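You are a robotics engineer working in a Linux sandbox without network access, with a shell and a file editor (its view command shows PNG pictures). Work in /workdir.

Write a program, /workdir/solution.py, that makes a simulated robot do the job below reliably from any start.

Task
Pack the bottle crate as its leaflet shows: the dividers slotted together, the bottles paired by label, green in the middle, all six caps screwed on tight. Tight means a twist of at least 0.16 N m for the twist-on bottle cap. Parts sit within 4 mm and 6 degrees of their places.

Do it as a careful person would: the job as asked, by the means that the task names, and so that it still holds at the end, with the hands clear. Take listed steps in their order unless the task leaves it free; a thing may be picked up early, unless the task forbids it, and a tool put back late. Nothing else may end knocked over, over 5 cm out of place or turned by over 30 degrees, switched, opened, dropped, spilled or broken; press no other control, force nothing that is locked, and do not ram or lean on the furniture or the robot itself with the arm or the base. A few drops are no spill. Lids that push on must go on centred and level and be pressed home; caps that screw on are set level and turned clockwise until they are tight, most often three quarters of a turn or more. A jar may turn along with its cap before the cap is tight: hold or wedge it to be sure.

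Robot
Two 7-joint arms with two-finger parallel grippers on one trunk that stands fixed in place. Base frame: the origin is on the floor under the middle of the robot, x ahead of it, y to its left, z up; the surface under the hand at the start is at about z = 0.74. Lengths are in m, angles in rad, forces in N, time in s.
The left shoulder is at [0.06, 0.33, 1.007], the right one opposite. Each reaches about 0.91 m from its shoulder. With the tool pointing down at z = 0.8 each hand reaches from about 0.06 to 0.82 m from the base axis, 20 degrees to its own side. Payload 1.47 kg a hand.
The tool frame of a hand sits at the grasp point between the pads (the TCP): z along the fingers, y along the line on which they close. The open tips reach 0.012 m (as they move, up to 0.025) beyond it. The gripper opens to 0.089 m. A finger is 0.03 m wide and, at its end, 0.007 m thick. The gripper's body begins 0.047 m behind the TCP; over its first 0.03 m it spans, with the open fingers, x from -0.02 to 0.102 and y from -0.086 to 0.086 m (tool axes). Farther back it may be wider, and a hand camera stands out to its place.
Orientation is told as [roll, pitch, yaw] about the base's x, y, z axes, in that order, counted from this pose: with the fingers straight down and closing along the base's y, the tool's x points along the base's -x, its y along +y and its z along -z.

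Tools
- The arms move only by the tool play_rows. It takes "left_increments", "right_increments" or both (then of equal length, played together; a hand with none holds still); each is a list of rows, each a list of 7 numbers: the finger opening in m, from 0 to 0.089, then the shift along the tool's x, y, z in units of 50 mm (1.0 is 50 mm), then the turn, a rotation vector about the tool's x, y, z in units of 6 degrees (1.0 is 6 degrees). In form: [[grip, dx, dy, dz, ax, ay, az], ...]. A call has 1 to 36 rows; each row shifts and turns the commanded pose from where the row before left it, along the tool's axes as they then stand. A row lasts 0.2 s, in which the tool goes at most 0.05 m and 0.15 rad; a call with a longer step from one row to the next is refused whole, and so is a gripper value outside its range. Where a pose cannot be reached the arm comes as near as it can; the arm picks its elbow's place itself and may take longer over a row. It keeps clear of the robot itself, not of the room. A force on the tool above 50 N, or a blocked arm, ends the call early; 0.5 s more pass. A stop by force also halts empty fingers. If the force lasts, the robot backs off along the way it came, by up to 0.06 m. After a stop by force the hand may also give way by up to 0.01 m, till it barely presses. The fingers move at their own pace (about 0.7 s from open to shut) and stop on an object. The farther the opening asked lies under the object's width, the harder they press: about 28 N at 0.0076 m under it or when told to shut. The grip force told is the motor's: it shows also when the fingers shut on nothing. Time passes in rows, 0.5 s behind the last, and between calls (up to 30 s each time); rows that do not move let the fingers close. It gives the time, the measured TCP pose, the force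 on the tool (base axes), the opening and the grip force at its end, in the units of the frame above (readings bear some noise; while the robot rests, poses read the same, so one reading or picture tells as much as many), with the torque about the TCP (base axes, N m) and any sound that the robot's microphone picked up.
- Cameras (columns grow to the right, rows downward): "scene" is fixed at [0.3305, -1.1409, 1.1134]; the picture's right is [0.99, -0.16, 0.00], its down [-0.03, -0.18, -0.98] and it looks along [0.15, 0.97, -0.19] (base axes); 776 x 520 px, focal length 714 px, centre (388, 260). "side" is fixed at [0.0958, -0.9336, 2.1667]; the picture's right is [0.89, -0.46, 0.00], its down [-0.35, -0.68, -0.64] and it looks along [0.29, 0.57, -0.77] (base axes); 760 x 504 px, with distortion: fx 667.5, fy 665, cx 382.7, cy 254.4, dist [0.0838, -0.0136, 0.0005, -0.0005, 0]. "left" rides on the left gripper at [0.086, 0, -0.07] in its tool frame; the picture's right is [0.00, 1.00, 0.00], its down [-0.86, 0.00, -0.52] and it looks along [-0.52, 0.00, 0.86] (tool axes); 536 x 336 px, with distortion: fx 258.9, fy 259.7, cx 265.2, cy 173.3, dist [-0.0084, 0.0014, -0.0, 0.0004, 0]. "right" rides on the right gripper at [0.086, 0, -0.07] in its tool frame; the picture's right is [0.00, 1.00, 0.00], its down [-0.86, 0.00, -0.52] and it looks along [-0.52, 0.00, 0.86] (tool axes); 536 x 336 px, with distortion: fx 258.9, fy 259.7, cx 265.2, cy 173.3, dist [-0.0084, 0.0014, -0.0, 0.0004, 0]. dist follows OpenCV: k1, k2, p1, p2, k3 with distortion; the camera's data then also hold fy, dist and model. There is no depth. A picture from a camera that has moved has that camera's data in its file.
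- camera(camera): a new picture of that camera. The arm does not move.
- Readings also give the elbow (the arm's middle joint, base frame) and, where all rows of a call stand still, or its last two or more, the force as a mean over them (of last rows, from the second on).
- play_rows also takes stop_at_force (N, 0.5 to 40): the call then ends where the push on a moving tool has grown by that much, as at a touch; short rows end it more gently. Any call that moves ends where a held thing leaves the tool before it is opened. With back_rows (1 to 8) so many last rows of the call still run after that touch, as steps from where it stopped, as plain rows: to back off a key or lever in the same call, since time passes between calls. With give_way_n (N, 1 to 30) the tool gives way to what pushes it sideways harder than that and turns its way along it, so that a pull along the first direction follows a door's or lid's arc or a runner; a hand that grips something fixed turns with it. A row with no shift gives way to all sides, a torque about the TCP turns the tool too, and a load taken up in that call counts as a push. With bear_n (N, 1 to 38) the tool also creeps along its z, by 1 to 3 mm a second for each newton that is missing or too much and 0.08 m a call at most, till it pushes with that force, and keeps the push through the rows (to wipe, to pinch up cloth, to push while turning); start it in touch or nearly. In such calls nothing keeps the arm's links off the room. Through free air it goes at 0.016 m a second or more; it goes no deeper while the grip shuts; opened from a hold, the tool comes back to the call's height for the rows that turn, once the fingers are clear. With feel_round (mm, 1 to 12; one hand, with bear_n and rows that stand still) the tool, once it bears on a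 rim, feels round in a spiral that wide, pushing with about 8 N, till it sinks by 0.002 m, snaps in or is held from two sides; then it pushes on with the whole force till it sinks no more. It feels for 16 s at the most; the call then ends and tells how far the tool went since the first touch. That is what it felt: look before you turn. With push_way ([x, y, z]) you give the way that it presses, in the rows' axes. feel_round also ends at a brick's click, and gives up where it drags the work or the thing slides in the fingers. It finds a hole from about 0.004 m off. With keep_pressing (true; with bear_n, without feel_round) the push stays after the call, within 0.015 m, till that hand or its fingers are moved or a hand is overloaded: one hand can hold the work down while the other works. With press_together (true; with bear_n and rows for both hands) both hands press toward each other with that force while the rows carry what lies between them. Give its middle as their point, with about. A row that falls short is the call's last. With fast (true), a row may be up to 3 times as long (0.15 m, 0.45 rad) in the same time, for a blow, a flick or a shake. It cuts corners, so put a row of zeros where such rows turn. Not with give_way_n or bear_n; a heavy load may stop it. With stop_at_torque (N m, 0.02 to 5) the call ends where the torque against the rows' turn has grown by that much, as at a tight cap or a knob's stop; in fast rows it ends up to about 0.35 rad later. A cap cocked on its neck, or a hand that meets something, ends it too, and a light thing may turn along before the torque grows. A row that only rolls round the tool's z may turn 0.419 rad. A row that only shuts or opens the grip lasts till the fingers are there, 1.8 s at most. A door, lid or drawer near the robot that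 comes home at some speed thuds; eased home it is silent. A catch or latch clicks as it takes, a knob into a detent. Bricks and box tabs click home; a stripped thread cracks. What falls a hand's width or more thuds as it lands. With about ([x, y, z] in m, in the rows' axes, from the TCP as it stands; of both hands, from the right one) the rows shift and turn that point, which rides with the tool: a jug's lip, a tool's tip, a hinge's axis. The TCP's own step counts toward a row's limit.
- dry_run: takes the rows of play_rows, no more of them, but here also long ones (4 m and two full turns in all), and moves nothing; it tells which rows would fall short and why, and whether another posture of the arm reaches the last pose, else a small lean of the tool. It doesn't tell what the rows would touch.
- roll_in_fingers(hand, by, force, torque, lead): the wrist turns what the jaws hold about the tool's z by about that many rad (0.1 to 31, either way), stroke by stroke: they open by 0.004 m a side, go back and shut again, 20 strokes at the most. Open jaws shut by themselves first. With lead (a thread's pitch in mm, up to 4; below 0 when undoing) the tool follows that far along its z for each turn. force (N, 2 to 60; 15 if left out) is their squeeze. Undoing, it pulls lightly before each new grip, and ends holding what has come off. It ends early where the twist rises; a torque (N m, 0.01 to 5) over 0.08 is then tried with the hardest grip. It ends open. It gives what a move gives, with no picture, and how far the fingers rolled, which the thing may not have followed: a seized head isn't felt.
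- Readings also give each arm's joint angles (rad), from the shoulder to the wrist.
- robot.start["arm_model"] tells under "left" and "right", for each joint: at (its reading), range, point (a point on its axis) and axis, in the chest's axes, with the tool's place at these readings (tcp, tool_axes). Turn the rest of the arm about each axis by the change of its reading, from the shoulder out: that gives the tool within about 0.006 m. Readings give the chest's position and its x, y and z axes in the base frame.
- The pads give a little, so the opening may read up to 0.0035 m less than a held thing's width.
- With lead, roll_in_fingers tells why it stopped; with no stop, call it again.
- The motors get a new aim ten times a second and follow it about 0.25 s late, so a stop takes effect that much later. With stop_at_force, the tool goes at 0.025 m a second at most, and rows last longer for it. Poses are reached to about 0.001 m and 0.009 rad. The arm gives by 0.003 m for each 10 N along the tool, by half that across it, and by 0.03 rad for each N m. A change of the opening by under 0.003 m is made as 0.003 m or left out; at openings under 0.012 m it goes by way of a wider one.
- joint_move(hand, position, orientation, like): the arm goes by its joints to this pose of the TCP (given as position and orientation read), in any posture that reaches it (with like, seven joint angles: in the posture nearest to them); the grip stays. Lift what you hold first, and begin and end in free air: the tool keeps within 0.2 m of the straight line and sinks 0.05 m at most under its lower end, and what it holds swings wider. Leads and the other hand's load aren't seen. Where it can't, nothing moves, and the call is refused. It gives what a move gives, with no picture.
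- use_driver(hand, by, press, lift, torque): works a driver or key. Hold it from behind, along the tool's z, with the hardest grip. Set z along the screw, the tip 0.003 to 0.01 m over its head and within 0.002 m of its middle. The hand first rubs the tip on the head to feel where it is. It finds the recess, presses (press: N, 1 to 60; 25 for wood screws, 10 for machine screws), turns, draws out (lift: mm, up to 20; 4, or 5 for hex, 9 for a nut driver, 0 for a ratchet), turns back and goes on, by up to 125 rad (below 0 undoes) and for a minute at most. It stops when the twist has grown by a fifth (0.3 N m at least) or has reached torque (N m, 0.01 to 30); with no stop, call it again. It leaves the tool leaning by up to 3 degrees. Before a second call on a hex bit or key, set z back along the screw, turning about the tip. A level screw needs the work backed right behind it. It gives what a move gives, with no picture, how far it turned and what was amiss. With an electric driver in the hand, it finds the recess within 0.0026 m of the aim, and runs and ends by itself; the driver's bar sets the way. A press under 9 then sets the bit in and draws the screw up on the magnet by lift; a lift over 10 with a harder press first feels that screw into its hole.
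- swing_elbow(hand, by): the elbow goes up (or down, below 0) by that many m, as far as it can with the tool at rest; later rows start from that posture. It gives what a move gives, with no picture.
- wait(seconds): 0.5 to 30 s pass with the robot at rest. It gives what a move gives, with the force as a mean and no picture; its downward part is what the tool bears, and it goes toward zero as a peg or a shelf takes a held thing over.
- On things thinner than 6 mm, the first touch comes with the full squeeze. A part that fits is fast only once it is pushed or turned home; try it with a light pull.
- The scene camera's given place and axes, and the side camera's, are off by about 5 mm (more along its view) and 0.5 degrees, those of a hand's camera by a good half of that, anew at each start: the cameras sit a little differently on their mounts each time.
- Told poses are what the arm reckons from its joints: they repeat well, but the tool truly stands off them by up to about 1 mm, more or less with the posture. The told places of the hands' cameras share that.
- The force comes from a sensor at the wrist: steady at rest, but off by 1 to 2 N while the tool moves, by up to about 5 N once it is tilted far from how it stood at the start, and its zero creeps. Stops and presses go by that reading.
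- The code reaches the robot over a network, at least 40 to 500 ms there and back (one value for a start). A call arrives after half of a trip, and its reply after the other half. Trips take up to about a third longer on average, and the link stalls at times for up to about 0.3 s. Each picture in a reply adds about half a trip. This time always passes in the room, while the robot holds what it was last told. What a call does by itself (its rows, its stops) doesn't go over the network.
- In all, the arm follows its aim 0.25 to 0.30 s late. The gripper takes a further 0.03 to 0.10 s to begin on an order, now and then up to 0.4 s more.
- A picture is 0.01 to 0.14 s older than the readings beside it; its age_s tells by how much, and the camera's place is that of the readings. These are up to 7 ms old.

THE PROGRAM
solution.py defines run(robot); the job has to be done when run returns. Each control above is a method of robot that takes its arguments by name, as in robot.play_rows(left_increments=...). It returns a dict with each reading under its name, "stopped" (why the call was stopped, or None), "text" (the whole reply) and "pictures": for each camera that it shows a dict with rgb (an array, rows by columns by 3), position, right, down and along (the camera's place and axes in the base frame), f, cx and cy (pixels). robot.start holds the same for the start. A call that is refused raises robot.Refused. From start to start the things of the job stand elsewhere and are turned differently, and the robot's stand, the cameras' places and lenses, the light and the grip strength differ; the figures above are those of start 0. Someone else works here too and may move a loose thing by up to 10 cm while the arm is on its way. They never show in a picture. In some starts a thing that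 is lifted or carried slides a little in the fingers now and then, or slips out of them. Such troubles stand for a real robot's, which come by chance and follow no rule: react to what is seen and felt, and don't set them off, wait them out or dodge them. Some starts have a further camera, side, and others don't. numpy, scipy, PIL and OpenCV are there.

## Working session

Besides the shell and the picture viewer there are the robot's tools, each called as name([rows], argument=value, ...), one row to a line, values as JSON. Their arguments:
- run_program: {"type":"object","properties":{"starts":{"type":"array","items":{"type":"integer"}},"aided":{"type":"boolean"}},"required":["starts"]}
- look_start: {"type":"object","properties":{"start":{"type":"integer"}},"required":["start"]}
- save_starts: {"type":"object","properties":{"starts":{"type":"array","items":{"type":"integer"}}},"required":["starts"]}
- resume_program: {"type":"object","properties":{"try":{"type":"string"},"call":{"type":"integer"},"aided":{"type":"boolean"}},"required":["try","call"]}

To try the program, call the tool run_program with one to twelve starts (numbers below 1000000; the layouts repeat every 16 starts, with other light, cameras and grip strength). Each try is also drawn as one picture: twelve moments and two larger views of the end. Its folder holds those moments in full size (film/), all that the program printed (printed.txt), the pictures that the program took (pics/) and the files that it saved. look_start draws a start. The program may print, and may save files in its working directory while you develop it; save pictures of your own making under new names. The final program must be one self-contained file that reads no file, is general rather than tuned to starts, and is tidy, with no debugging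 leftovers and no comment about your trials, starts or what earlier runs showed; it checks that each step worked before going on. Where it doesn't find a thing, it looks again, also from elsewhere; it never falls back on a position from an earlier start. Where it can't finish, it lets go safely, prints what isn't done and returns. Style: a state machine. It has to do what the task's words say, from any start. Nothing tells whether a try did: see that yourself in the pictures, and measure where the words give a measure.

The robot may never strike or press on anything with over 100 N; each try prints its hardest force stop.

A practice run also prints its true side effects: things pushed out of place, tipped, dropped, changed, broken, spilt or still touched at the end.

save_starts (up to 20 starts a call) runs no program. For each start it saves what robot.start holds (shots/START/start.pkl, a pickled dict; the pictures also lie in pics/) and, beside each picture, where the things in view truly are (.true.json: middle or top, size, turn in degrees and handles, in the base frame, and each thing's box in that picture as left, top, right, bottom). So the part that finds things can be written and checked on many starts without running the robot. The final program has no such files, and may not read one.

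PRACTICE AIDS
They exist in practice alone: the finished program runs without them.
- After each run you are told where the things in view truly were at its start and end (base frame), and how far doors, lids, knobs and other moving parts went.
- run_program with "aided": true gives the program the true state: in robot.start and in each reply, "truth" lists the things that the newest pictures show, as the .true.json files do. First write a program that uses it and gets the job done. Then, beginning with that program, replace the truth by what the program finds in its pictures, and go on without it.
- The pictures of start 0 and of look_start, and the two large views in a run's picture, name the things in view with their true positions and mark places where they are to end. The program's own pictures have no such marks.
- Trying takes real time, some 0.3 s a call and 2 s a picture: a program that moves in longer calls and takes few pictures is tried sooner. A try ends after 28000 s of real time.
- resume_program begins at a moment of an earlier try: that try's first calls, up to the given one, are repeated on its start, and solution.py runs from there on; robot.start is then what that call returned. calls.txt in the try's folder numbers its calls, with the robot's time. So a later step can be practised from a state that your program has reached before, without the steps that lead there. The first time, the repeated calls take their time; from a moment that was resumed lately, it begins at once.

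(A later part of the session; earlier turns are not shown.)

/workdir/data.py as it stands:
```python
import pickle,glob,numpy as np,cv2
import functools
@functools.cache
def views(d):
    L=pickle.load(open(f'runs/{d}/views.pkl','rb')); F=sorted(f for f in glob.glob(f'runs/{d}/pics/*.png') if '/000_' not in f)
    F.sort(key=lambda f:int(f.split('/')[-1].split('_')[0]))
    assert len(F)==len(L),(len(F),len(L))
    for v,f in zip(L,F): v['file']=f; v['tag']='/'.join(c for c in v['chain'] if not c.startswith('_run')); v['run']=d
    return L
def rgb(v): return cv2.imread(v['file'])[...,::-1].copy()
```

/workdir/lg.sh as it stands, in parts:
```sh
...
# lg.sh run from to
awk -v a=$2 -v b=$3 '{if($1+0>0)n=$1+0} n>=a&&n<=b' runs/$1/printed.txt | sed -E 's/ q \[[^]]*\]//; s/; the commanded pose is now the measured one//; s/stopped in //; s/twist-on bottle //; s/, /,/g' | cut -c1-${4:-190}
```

run_program(starts=[255,7,8,166,301,308,318,320], aided=true)

```text
start 255: the program ran to its end; ended at 1521 s after 787 calls; force stops 0; side effects: bc cap2 on the floor; picture: runs/018_start255/film.png
truly, at the start (base frame, m): bottle crate middle [0.625, 0.095, 0.777], turned -90.0 degrees; long divider middle [0.748, -0.178, 0.779], turned -90.0 degrees; short divider middle [0.664, -0.179, 0.779], turned -90.0 degrees; short divider middle [0.706, -0.178, 0.779], turned -90.0 degrees; ripe mango bottle middle [0.738, 0.276, 0.814], turned -45.0 degrees; ripe mango bottle middle [0.542, 0.457, 0.814], turned -75.0 degrees; green mango bottle middle [0.496, 0.354, 0.814], turned -174.0 degrees; green mango bottle middle [0.892, 0.452, 0.814], turned 1.0 degrees; mango milk bottle middle [0.635, 0.424, 0.814], turned -171.0 degrees; mango milk bottle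 middle [0.536, 0.254, 0.814], turned -53.0 degrees; twist-on bottle cap middle [0.47, 0.049, 0.748], turned -160.0 degrees; twist-on bottle cap middle [0.503, -0.127, 0.748], turned -91.0 degrees; twist-on bottle cap middle [0.449, -0.218, 0.748], turned 165.0 degrees; twist-on bottle cap middle [0.511, -0.026, 0.748], turned 68.0 degrees; twist-on bottle cap middle [0.605, -0.097, 0.748], turned 0.0 degrees; twist-on bottle cap middle [0.579, -0.162, 0.748], turned -79.0 degrees
truly, at the end (base frame, m): bottle crate middle [0.54, 0.046, 0.777], turned 0.0 degrees; long divider middle [0.54, 0.046, 0.779], turned 180.0 degrees; short divider middle [0.51, 0.046, 0.779], turned -90.0 degrees; short divider middle [0.571, 0.046, 0.779], turned -90.0 degrees; ripe mango bottle middle [0.604, 0.076, 0.822], turned -142.0 degrees; ripe mango bottle middle [0.599, 0.014, 0.822], turned -103.0 degrees; green mango bottle middle [0.542, 0.011, 0.822], turned -179.0 degrees; green mango bottle middle [0.54, 0.076, 0.822], turned -1.0 degrees; mango milk bottle middle [0.474, 0.076, 0.822], turned -160.0 degrees; mango milk bottle middle [0.476, 0.016, 0.822], turned -64.0 degrees; twist-on bottle cap middle [0.531, -0.044, 0.748], turned 93.0 degrees; twist-on bottle cap middle [0.878, -0.359, 0.008], turned 98.0 degrees; twist-on bottle cap middle [0.542, 0.011, 0.892], turned 166.0 degrees; twist-on bottle cap middle [0.604, 0.076, 0.892], turned 113.0 degrees; twist-on bottle cap middle [0.503, -0.069, 0.755], turned -97.0 degrees; twist-on bottle cap middle [0.599, 0.014, 0.892], turned -167.0 degrees
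                                                                                                                                                                                                                                                                                                                                                                                                                                                                                                                                                                                                                                                                                                                                                                                                                                                                                                                                                                                                                                                                                                                                                                                                                                                                                                                                                                                                                                                                                                                                                                                                                                                                                                                                                                                                                                                                                                                                                                                                                                                                                                                                                                                                                                                                                                                                                                                                                                                                                                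                                  troubles {9: 3, 12: 10} calls 787 pics 231 clock 1521.2 real 1201

start 7: the program ran to its end; ended at 1815 s after 1083 calls; force stops 0; side effects: bc cap1 on the floor; picture: runs/018_start7/film.png
truly, at the start (base frame, m): bottle crate middle [0.673, 0.116, 0.777], turned 6.0 degrees; long divider middle [0.746, -0.082, 0.779], turned -88.0 degrees; short divider middle [0.662, -0.085, 0.779], turned -88.0 degrees; short divider middle [0.704, -0.083, 0.779], turned -88.0 degrees; ripe mango bottle middle [0.687, 0.37, 0.814], turned 29.0 degrees; ripe mango bottle middle [0.632, 0.489, 0.814], turned 87.0 degrees; green mango bottle middle [0.552, 0.411, 0.814], turned 81.0 degrees; green mango bottle middle [0.778, 0.51, 0.814], turned -110.0 degrees; mango milk bottle middle [0.847, 0.41, 0.814], turned -83.0 degrees; mango milk bottle middle [0.542, 0.289, 0.814], turned 42.0 degrees; twist-on bottle cap middle [0.456, -0.042, 0.748], turned -117.0 degrees; twist-on bottle cap middle [0.451, -0.123, 0.748], turned -94.0 degrees; twist-on bottle cap middle [0.457, -0.255, 0.748], turned -137.0 degrees; twist-on bottle cap middle [0.461, 0.154, 0.748], turned 109.0 degrees; twist-on bottle cap middle [0.593, -0.091, 0.748], turned 122.0 degrees; twist-on bottle cap middle [0.568, -0.215, 0.748], turned -162.0 degrees
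truly, at the end (base frame, m): bottle crate middle [0.549, 0.03, 0.777], turned 17.0 degrees; long divider middle [0.549, 0.03, 0.779], turned -163.0 degrees; short divider middle [0.519, 0.02, 0.779], turned -73.0 degrees; short divider middle [0.578, 0.039, 0.779], turned -73.0 degrees; ripe mango bottle middle [0.6, 0.079, 0.822], turned -57.0 degrees; ripe mango bottle middle [0.618, 0.016, 0.822], turned 63.0 degrees; green mango bottle middle [0.557, -0.002, 0.822], turned 70.0 degrees; green mango bottle middle [0.537, 0.059, 0.822], turned -157.0 degrees; mango milk bottle middle [0.478, 0.04, 0.822], turned -142.0 degrees; mango milk bottle middle [0.495, -0.017, 0.822], turned 24.0 degrees; twist-on bottle cap middle [0.416, -0.193, 0.008], turned 88.0 degrees; twist-on bottle cap middle [0.618, 0.016, 0.891], turned 90.0 degrees; twist-on bottle cap middle [0.557, -0.002, 0.892], turned -141.0 degrees; twist-on bottle cap middle [0.659, -0.087, 0.756], turned 28.0 degrees; twist-on bottle cap middle [0.537, 0.059, 0.892], turned 42.0 degrees; twist-on bottle cap middle [0.6, 0.079, 0.892], turned -157.0 degrees
                                                                                                                                                                                                                                                                                                                                                                                                                                                                                                                                                                                                                                                                                                                                                                                                                                                                                                                                                                                                                                                                                                                                                                                                                                                                                                        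                                                                                                                                                                                                                                                                                                                                                                                                                                                                                                                                                                                                                                                                                                                                                                                                                                                                                                                                                                                                                                                                                                                                                                                                                  troubles {9: 3, 12: 6, 13: 10} calls 1083 pics 338 clock 1814.5 real 1441

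start 8: the program ran to its end; ended at 1668 s after 888 calls; force stops 0; side effects: bc cap5 on the floor; picture: runs/018_start8/film.png
truly, at the start (base frame, m): bottle crate middle [0.681, 0.025, 0.777], turned -139.0 degrees; long divider middle [0.782, -0.213, 0.779], turned -74.0 degrees; short divider middle [0.701, -0.236, 0.779], turned -74.0 degrees; short divider middle [0.741, -0.225, 0.779], turned -74.0 degrees; ripe mango bottle middle [0.712, 0.229, 0.814], turned 148.0 degrees; ripe mango bottle middle [0.503, 0.421, 0.814], turned 120.0 degrees; green mango bottle middle [0.622, 0.329, 0.814], turned -27.0 degrees; green mango bottle middle [0.664, 0.43, 0.814], turned -12.0 degrees; mango milk bottle middle [0.813, 0.368, 0.814], turned -64.0 degrees; mango milk bottle middle [0.576, 0.239, 0.814], turned 74.0 degrees; twist-on bottle cap middle [0.487, -0.066, 0.748], turned -99.0 degrees; twist-on bottle cap middle [0.593, -0.278, 0.748], turned -73.0 degrees; twist-on bottle cap middle [0.511, -0.309, 0.748], turned 90.0 degrees; twist-on bottle cap middle [0.515, -0.133, 0.748], turned 37.0 degrees; twist-on bottle cap middle [0.589, -0.194, 0.748], turned -93.0 degrees; twist-on bottle cap middle [0.654, -0.343, 0.748], turned 109.0 degrees
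truly, at the end (base frame, m): bottle crate middle [0.571, 0.002, 0.777], turned 180.0 degrees; long divider middle [0.571, 0.003, 0.779], turned 0.0 degrees; short divider middle [0.54, 0.003, 0.779], turned 90.0 degrees; short divider middle [0.601, 0.003, 0.779], turned 90.0 degrees; ripe mango bottle middle [0.634, 0.034, 0.822], turned 60.0 degrees; ripe mango bottle middle [0.631, -0.027, 0.822], turned 88.0 degrees; green mango bottle middle [0.57, -0.027, 0.822], turned -33.0 degrees; green mango bottle middle [0.57, 0.033, 0.822], turned -38.0 degrees; mango milk bottle middle [0.508, 0.032, 0.822], turned -66.0 degrees; mango milk bottle middle [0.51, -0.028, 0.822], turned 29.0 degrees; twist-on bottle cap middle [0.631, -0.027, 0.892], turned 163.0 degrees; twist-on bottle cap middle [0.634, 0.034, 0.892], turned -72.0 degrees; twist-on bottle cap middle [0.57, 0.033, 0.892], turned -172.0 degrees; twist-on bottle cap middle [0.51, -0.028, 0.892], turned 18.0 degrees; twist-on bottle cap middle [-0.13, -1.178, 0.02], turned -118.0 degrees; twist-on bottle cap middle [0.57, -0.027, 0.892], turned -2.0 degrees
                                                                                                                                                                                                                                                                                                                                                                                                                                                                                                                                                                                                                                                                                                                                                                                                                                                                                                                                                                                                                                                                                                                                                                                                                                                                                                          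                                                                                                                                                                                                                                                                                                                                                                                                                                                                                                                                                                                                                                                                                                                                                                                                                                                                                                                                                                                                                                                                                                                                                                                                          troubles {9: 3, 11: 1, 12: 1, 14: 10} calls 888 pics 249 clock 1668.3 real 1354

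start 166: the program ran to its end; ended at 914 s after 521 calls; force stops 0; side effects: none; picture: runs/018_start166/film.png
truly, at the start (base frame, m): bottle crate middle [0.607, 0.037, 0.777], turned -75.0 degrees; long divider middle [0.693, -0.259, 0.779], turned -91.0 degrees; short divider middle [0.609, -0.257, 0.779], turned -91.0 degrees; short divider middle [0.651, -0.258, 0.779], turned -91.0 degrees; ripe mango bottle middle [0.631, 0.221, 0.814], turned -158.0 degrees; ripe mango bottle middle [0.557, 0.408, 0.814], turned -25.0 degrees; green mango bottle middle [0.435, 0.313, 0.814], turned -25.0 degrees; green mango bottle middle [0.757, 0.337, 0.814], turned -23.0 degrees; mango milk bottle middle [0.586, 0.316, 0.814], turned -47.0 degrees; mango milk bottle middle [0.501, 0.223, 0.814], turned 133.0 degrees; twist-on bottle cap middle [0.414, 0.084, 0.748], turned -149.0 degrees; twist-on bottle cap middle [0.412, -0.163, 0.748], turned 48.0 degrees; twist-on bottle cap middle [0.438, -0.295, 0.748], turned -108.0 degrees; twist-on bottle cap middle [0.63, -0.125, 0.748], turned -118.0 degrees; twist-on bottle cap middle [0.549, -0.121, 0.748], turned -88.0 degrees; twist-on bottle cap middle [0.516, -0.195, 0.748], turned -9.0 degrees
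truly, at the end (base frame, m): bottle crate middle [0.562, 0.014, 0.777], turned 0.0 degrees; long divider middle [0.562, 0.013, 0.779], turned 179.0 degrees; short divider middle [0.531, 0.013, 0.779], turned -90.0 degrees; short divider middle [0.593, 0.012, 0.779], turned -90.0 degrees; ripe mango bottle middle [0.624, 0.044, 0.822], turned 133.0 degrees; ripe mango bottle middle [0.627, -0.018, 0.822], turned -64.0 degrees; green mango bottle middle [0.56, -0.016, 0.822], turned -27.0 degrees; green mango bottle middle [0.562, 0.046, 0.822], turned -49.0 degrees; mango milk bottle middle [0.502, 0.048, 0.822], turned -79.0 degrees; mango milk bottle middle [0.501, -0.017, 0.822], turned 86.0 degrees; twist-on bottle cap middle [0.624, 0.044, 0.891], turned 177.0 degrees; twist-on bottle cap middle [0.562, 0.046, 0.891], turned 38.0 degrees; twist-on bottle cap middle [0.501, -0.017, 0.892], turned -110.0 degrees; twist-on bottle cap middle [0.627, -0.018, 0.891], turned -43.0 degrees; twist-on bottle cap middle [0.502, 0.048, 0.892], turned -61.0 degrees; twist-on bottle cap middle [0.56, -0.016, 0.892], turned -11.0 degrees
                                                                                                                                                                                                                                                                                                                                                                                                                                                                                                                                                                                                                                                                                                                                                                                                                                                                                                                                                                                                                                                                                                                                                                                                                                                                                                 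                                                                                                                                                                                                                                                                                                                                                                                                                                                                                                                                                                                                                                                                                                                                                                                                                                                                                                                                                                                                                                                                                                                                                                                                                                           troubles {9: 3} calls 521 pics 105 clock 913.5 real 862

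start 301: the program ran to its end; ended at 1000 s after 562 calls; force stops 0; side effects: none; picture: runs/018_start301/film.png
truly, at the start (base frame, m): bottle crate middle [0.624, -0.105, 0.777], turned 170.0 degrees; long divider middle [0.693, -0.306, 0.779], turned -98.0 degrees; short divider middle [0.61, -0.294, 0.779], turned -98.0 degrees; short divider middle [0.651, -0.3, 0.779], turned -98.0 degrees; ripe mango bottle middle [0.606, 0.107, 0.814], turned -6.0 degrees; ripe mango bottle middle [0.469, 0.315, 0.814], turned 56.0 degrees; green mango bottle middle [0.412, 0.185, 0.814], turned -8.0 degrees; green mango bottle middle [0.833, 0.212, 0.814], turned -142.0 degrees; mango milk bottle middle [0.583, 0.205, 0.814], turned 105.0 degrees; mango milk bottle middle [0.484, 0.067, 0.814], turned 14.0 degrees; twist-on bottle cap middle [0.45, -0.097, 0.748], turned 81.0 degrees; twist-on bottle cap middle [0.458, -0.31, 0.748], turned -124.0 degrees; twist-on bottle cap middle [0.426, -0.39, 0.748], turned -46.0 degrees; twist-on bottle cap middle [0.422, -0.206, 0.748], turned 144.0 degrees; twist-on bottle cap middle [0.543, -0.277, 0.748], turned -85.0 degrees; twist-on bottle cap middle [0.526, -0.358, 0.748], turned -10.0 degrees
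truly, at the end (base frame, m): bottle crate middle [0.542, -0.044, 0.777], turned -180.0 degrees; long divider middle [0.542, -0.044, 0.779], turned -180.0 degrees; short divider middle [0.51, -0.045, 0.779], turned 90.0 degrees; short divider middle [0.573, -0.043, 0.779], turned -90.0 degrees; ripe mango bottle middle [0.605, -0.012, 0.822], turned -75.0 degrees; ripe mango bottle middle [0.608, -0.073, 0.822], turned 21.0 degrees; green mango bottle middle [0.542, -0.078, 0.822], turned 3.0 degrees; green mango bottle middle [0.542, -0.012, 0.822], turned -172.0 degrees; mango milk bottle middle [0.479, -0.012, 0.822], turned 74.0 degrees; mango milk bottle middle [0.479, -0.077, 0.822], turned -35.0 degrees; twist-on bottle cap middle [0.605, -0.012, 0.891], turned -177.0 degrees; twist-on bottle cap middle [0.542, -0.012, 0.891], turned -142.0 degrees; twist-on bottle cap middle [0.479, -0.012, 0.892], turned -36.0 degrees; twist-on bottle cap middle [0.608, -0.073, 0.891], turned 39.0 degrees; twist-on bottle cap middle [0.542, -0.078, 0.892], turned -155.0 degrees; twist-on bottle cap middle [0.479, -0.077, 0.892], turned -50.0 degrees
                                                                                                                                                                                                                                                                                                                                                                                                                                                                                                                                                                                                                                                                                                                                                                                                                                                                                                                                                                                                                                                                                                                                                                                                                                                                                   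                                                                                                                                                                                                                                                                                                                                                                                                                                                                                                                                                                                                                                                                                                                                                                                                                                                                                                                                                                                                                                                                                                                                                                                                                                                 troubles {9: 4, 10: 1} calls 562 pics 103 clock 1000.0 real 930

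start 308: the program ran to its end; ended at 980 s after 575 calls; force stops 0; side effects: none; picture: runs/018_start308/film.png
truly, at the start (base frame, m): bottle crate middle [0.537, 0.0, 0.777], turned -96.0 degrees; long divider middle [0.645, -0.298, 0.779], turned -88.0 degrees; short divider middle [0.561, -0.301, 0.779], turned -88.0 degrees; short divider middle [0.603, -0.299, 0.779], turned -88.0 degrees; ripe mango bottle middle [0.627, 0.187, 0.814], turned -64.0 degrees; ripe mango bottle middle [0.432, 0.377, 0.814], turned 8.0 degrees; green mango bottle middle [0.367, 0.13, 0.814], turned -2.0 degrees; green mango bottle middle [0.741, 0.326, 0.814], turned 8.0 degrees; mango milk bottle middle [0.545, 0.287, 0.814], turned -176.0 degrees; mango milk bottle middle [0.465, 0.164, 0.814], turned -155.0 degrees; twist-on bottle cap middle [0.361, -0.024, 0.748], turned 110.0 degrees; twist-on bottle cap middle [0.376, -0.249, 0.748], turned -18.0 degrees; twist-on bottle cap middle [0.355, -0.361, 0.748], turned -68.0 degrees; twist-on bottle cap middle [0.563, -0.177, 0.748], turned 1.0 degrees; twist-on bottle cap middle [0.487, -0.245, 0.748], turned -21.0 degrees; twist-on bottle cap middle [0.42, -0.365, 0.748], turned -172.0 degrees
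truly, at the end (base frame, m): bottle crate middle [0.541, 0.002, 0.777], turned -180.0 degrees; long divider middle [0.54, 0.002, 0.779], turned -180.0 degrees; short divider middle [0.509, 0.002, 0.779], turned -90.0 degrees; short divider middle [0.572, 0.003, 0.779], turned -89.0 degrees; ripe mango bottle middle [0.604, 0.033, 0.822], turned -136.0 degrees; ripe mango bottle middle [0.602, -0.029, 0.822], turned -36.0 degrees; green mango bottle middle [0.542, -0.03, 0.822], turned 24.0 degrees; green mango bottle middle [0.54, 0.033, 0.822], turned -28.0 degrees; mango milk bottle middle [0.475, 0.035, 0.822], turned 148.0 degrees; mango milk bottle middle [0.477, -0.028, 0.822], turned 165.0 degrees; twist-on bottle cap middle [0.54, 0.033, 0.891], turned 129.0 degrees; twist-on bottle cap middle [0.542, -0.03, 0.892], turned -18.0 degrees; twist-on bottle cap middle [0.475, 0.035, 0.892], turned -60.0 degrees; twist-on bottle cap middle [0.602, -0.029, 0.892], turned -13.0 degrees; twist-on bottle cap middle [0.604, 0.033, 0.891], turned -154.0 degrees; twist-on bottle cap middle [0.477, -0.028, 0.892], turned 110.0 degrees
                                                                                                                                                                                                                                                                                                                                                                                                                                                                                                                                                                                                                                                                                                                                                                                                                                                                                                                                                                                                                                                                                                                                                                                                                                                                                              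                                                                                                                                                                                                                                                                                                                                                                                                                                                                                                                                                                                                                                                                                                                                                                                                                                                                                                                                                                                                                                                                                                                                                                                                                                 troubles {2: 1, 9: 4, 12: 1} calls 575 pics 115 clock 980.2 real 970

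start 318: the program ran to its end; ended at 1121 s after 578 calls; force stops 0; side effects: none; picture: runs/018_start318/film.png
truly, at the start (base frame, m): bottle crate middle [0.515, 0.071, 0.777], turned -86.0 degrees; long divider middle [0.719, -0.21, 0.779], turned -62.0 degrees; short divider middle [0.645, -0.249, 0.779], turned -62.0 degrees; short divider middle [0.682, -0.229, 0.779], turned -62.0 degrees; ripe mango bottle middle [0.666, 0.168, 0.814], turned 179.0 degrees; ripe mango bottle middle [0.455, 0.421, 0.814], turned -12.0 degrees; green mango bottle middle [0.425, 0.285, 0.814], turned 111.0 degrees; green mango bottle middle [0.546, 0.385, 0.814], turned -114.0 degrees; mango milk bottle middle [0.63, 0.271, 0.814], turned 161.0 degrees; mango milk bottle middle [0.365, 0.135, 0.814], turned -97.0 degrees; twist-on bottle cap middle [0.369, -0.083, 0.748], turned 46.0 degrees; twist-on bottle cap middle [0.392, -0.159, 0.748], turned 176.0 degrees; twist-on bottle cap middle [0.359, -0.291, 0.748], turned 59.0 degrees; twist-on bottle cap middle [0.36, -0.012, 0.748], turned -118.0 degrees; twist-on bottle cap middle [0.52, -0.197, 0.748], turned -105.0 degrees; twist-on bottle cap middle [0.502, -0.322, 0.748], turned 100.0 degrees
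truly, at the end (base frame, m): bottle crate middle [0.519, 0.076, 0.777], turned 0.0 degrees; long divider middle [0.519, 0.076, 0.779], turned 0.0 degrees; short divider middle [0.488, 0.076, 0.779], turned 90.0 degrees; short divider middle [0.55, 0.076, 0.779], turned 90.0 degrees; ripe mango bottle middle [0.581, 0.11, 0.822], turned 122.0 degrees; ripe mango bottle middle [0.58, 0.046, 0.822], turned -57.0 degrees; green mango bottle middle [0.52, 0.045, 0.822], turned 100.0 degrees; green mango bottle middle [0.518, 0.107, 0.822], turned -152.0 degrees; mango milk bottle middle [0.453, 0.11, 0.822], turned 120.0 degrees; mango milk bottle middle [0.454, 0.046, 0.822], turned -122.0 degrees; twist-on bottle cap middle [0.454, 0.046, 0.892], turned 77.0 degrees; twist-on bottle cap middle [0.58, 0.046, 0.892], turned 83.0 degrees; twist-on bottle cap middle [0.518, 0.107, 0.891], turned 45.0 degrees; twist-on bottle cap middle [0.453, 0.11, 0.891], turned 101.0 degrees; twist-on bottle cap middle [0.581, 0.11, 0.891], turned 138.0 degrees; twist-on bottle cap middle [0.52, 0.045, 0.892], turned 95.0 degrees
                                                                                                                                                                                                                                                                                                                                                                                                                                                                                                                                                                                                                                                                                                                                                                                                                                                                                                                                                                                                                                                                                                                                                                                                                                                                                                                   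                                                                                                                                                                                                                                                                                                                                                                                                                                                                                                                                                                                                                                                                                                                                                                                                                                                                                                                                                                                                                                                                                                                                                                                                                troubles {9: 4, 13: 1} calls 578 pics 106 clock 1120.8 real 1051

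start 320: the program ran to its end; ended at 1198 s after 662 calls; force stops 0; side effects: none; picture: runs/018_start320/film.png
truly, at the start (base frame, m): bottle crate middle [0.623, 0.091, 0.777], turned 93.0 degrees; long divider middle [0.755, -0.171, 0.779], turned -81.0 degrees; short divider middle [0.672, -0.184, 0.779], turned -81.0 degrees; short divider middle [0.713, -0.178, 0.779], turned -81.0 degrees; ripe mango bottle middle [0.75, 0.09, 0.814], turned -105.0 degrees; ripe mango bottle middle [0.591, 0.428, 0.814], turned 36.0 degrees; green mango bottle middle [0.497, 0.335, 0.814], turned -92.0 degrees; green mango bottle middle [0.854, 0.414, 0.814], turned 40.0 degrees; mango milk bottle middle [0.752, 0.371, 0.814], turned -166.0 degrees; mango milk bottle middle [0.625, 0.276, 0.814], turned -166.0 degrees; twist-on bottle cap middle [0.496, 0.071, 0.748], turned 113.0 degrees; twist-on bottle cap middle [0.459, -0.063, 0.748], turned 179.0 degrees; twist-on bottle cap middle [0.448, -0.202, 0.748], turned -39.0 degrees; twist-on bottle cap middle [0.559, -0.098, 0.748], turned -159.0 degrees; twist-on bottle cap middle [0.598, -0.165, 0.748], turned -94.0 degrees; twist-on bottle cap middle [0.566, -0.244, 0.748], turned -127.0 degrees
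truly, at the end (base frame, m): bottle crate middle [0.548, 0.048, 0.777], turned 163.0 degrees; long divider middle [0.548, 0.047, 0.779], turned 163.0 degrees; short divider middle [0.519, 0.057, 0.779], turned -107.0 degrees; short divider middle [0.578, 0.038, 0.779], turned -107.0 degrees; ripe mango bottle middle [0.617, 0.059, 0.822], turned -135.0 degrees; ripe mango bottle middle [0.598, -0.001, 0.822], turned -11.0 degrees; green mango bottle middle [0.543, 0.018, 0.822], turned -110.0 degrees; green mango bottle middle [0.558, 0.078, 0.822], turned 2.0 degrees; mango milk bottle middle [0.499, 0.096, 0.822], turned 142.0 degrees; mango milk bottle middle [0.479, 0.038, 0.822], turned 139.0 degrees; twist-on bottle cap middle [0.598, -0.001, 0.892], turned -64.0 degrees; twist-on bottle cap middle [0.479, 0.038, 0.892], turned 23.0 degrees; twist-on bottle cap middle [0.543, 0.018, 0.892], turned -36.0 degrees; twist-on bottle cap middle [0.499, 0.096, 0.892], turned -168.0 degrees; twist-on bottle cap middle [0.617, 0.059, 0.891], turned 137.0 degrees; twist-on bottle cap middle [0.558, 0.078, 0.891], turned -147.0 degrees
                                                                                                                                                                                                                                                                                                                                                                                                                                                                                                                                                                                                                                                                                                                                                                                                                                                                                                                                                                                                                                                                                                                                                                                                                                                                                             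                                                                                                                                                                                                                                                                                                                                                                                                                                                                                                                                                                                                                                                                                                                                                                                                                                                                                                                                                                                                                                                                                                                                                                                                                                troubles {2: 1, 9: 3, 14: 4} calls 662 pics 138 clock 1198.3 real 1074
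```

```bash
cd /workdir; cat > tr.py <<'E'
import sys,re,itertools,numpy as np
from data import *
for d in sys.argv[1:]:
    n=0; out=[]
    for l in open(d+'/printed.txt'):
        m=re.match(r'(\d+) ',l)
        if m: n=int(m[1])
        if re.match(r'[A-Z_]+:|While|Traceback|DROP|A cap',l): out.append((n,re.sub(r'; the comm.*|; it will.*','',l.strip())[:70]))
        if 'leant' in l: out.append((n,'LEANT'))
        if 'turn_cap_over/grasp' in l: out.append((n,'handover'))
    seen=set()
    try:
      for v in views(d[5:]):
        for t in v['truth'] or []:
            if 'survey' in v['tag'] and (t['tilt']>3 or ('cap' in t['name'] and not .746<t['centre'][2]<.7505 and t['centre'][2]<.885)) and t['centre'][2]<.95:
                k=(tuple(np.round(t['centre'],2)),t['tilt']//5)
                if k not in seen: seen.add(k); out.append((v['n'],f"<{t['name'][-3:]} {t['centre']} {t['tilt']}>".replace(', ',',')))
    except Exception as e: print(e)
    out.sort(key=lambda o:o[0]); c={}; res=[]
    for n,t in out:
        c[t]=c.get(t,0)+1
        if c[t]<=2 or 'DROP' in t: res.append(f'{n} {t}')
    print(d[5:],'|',' | '.join(res))
E
python3 tr.py runs/018_*
```

```text
018_start166 | 270 DECIDE: the cap is not seen | 295 DROP kind 9 | 302 <cap [0.607,-0.107,0.748] 180> | 323 DROP kind 9
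018_start255 | 286 DROP kind 0 | 316 DROP kind 9 | 323 <cap [0.507,-0.074,0.755] 153> | 344 DROP kind 9 | 351 <cap [0.878,-0.359,0.008] 180> | 351 <cap [0.503,-0.069,0.755] 154> | 383 A cap is out of sight | 443 TAKE_CAP: the right hand cannot get at the cap | 479 A cap is out of sight | 481 TAKE_CAP: the right hand cannot get at the cap
018_start301 | 266 DROP kind 2 | 300 DROP kind 9 | 307 <cap [0.449,-0.237,0.748] 180> | 327 DROP kind 9 | 334 <cap [0.427,-0.2,0.748] 180> | 371 handover | 415 handover
018_start308 | 119 FIT_DIVIDER: it found no way there; nothing moved | 285 DROP kind 2 | 297 <cap [0.458,-0.29,0.748] 180> | 318 DROP kind 9 | 345 DROP kind 9 | 352 <cap [0.399,-0.187,0.748] 180> | 390 handover | 471 handover
018_start318 | 257 DROP kind 1 | 265 <cap [0.621,-0.259,0.754] 20> | 287 DROP kind 9 | 294 <cap [0.467,-0.036,0.748] 180> | 315 DROP kind 9 | 322 <cap [0.394,-0.145,0.748] 180> | 363 handover | 480 handover
018_start320 | 143 TAKE_DIVIDER: stopped in row 3 (right hand): the held thing left the t | 310 DROP kind 3 | 339 DROP kind 9 | 346 <cap [0.623,-0.129,0.753] 162> | 368 DROP kind 9 | 502 TAKE_CAP: the cap is not seen | 522 TAKE_CAP: the cap is not seen | 596 handover
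018_start7 | 280 DROP kind 1 | 288 <cap [0.613,-0.079,0.761] 14> | 320 A cap is out of sight | 328 DROP kind 9 | 335 <cap [0.575,-0.139,0.748] 180> | 335 <cap [0.614,-0.079,0.761] 15> | 367 A cap is out of sight | 376 DROP kind 9 | 383 <cap [0.416,-0.193,0.008] 180> | 481 TAKE_CAP: the fingers met something on their way down | 525 TAKE_CAP: the fingers met something on their way down | 617 <cap [0.609,-0.087,0.761] 14> | 757 TAKE_CAP: no cap lies where a hand can get at it | 761 <cap [0.659,-0.087,0.756] 180> | 793 TAKE_CAP: no cap lies where a hand can get at it
018_start8 | 273 DROP kind 0 | 301 DROP kind 9 | 329 DROP kind 9 | 336 <cap [-0.089,-1.1,0.02] 90> | 338 <cap [-0.13,-1.178,0.02] 90> | 368 A cap is out of sight | 417 START_CAP: stopped in row 18 (right hand): the held thing left the too | 422 <cap [0.602,-0.109,0.748] 180> | 454 A cap is out of sight | 511 handover | 562 TAKE_CAP: no cap lies where a hand can get at it | 598 TAKE_CAP: no cap lies where a hand can get at it
```

```bash
cd /workdir && ls && cat build.sh && wc -l p_*.py
```

```text
bak
base.py
build.sh
capt.py
cover.py
cstat.py
data.py
ed.py
ev.py
ev_cal.py
ev_dim.py
ev_fall.py
ev_fit.py
ev_held.py
ev_sur.py
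ev_sur2.py
ev_up.py
ev_up2.py
iktest.py
kin.py
lg.sh
meas.py
mkprep.py
mont.py
mounts.pkl
moved.py
p_core.py
p_core_old.py
p_dev.py
p_job.py
p_job_old.py
p_truth.py
p_vision.py
p_vision_old.py
pics
plan_test.py
prep.py
prep_drop.py
relyaw.py
rep.py
runs
shots
solution.py
start0
tr.py
util.py
#!/bin/bash
# build.sh truth|dev|final
case $1 in
truth) cat p_core.py p_truth.py p_job.py p_dev.py $2 > solution.py;;
dev) cat p_core.py p_vision.py p_job.py p_dev.py $2 > solution.py;;
final) cat p_core.py p_vision.py p_job.py > solution.py;;
esac
python3 -c "import solution"
   439 p_core.py
   349 p_core_old.py
    43 p_dev.py
   761 p_job.py
   625 p_job_old.py
    54 p_truth.py
   440 p_vision.py
   367 p_vision_old.py
  3078 total
```

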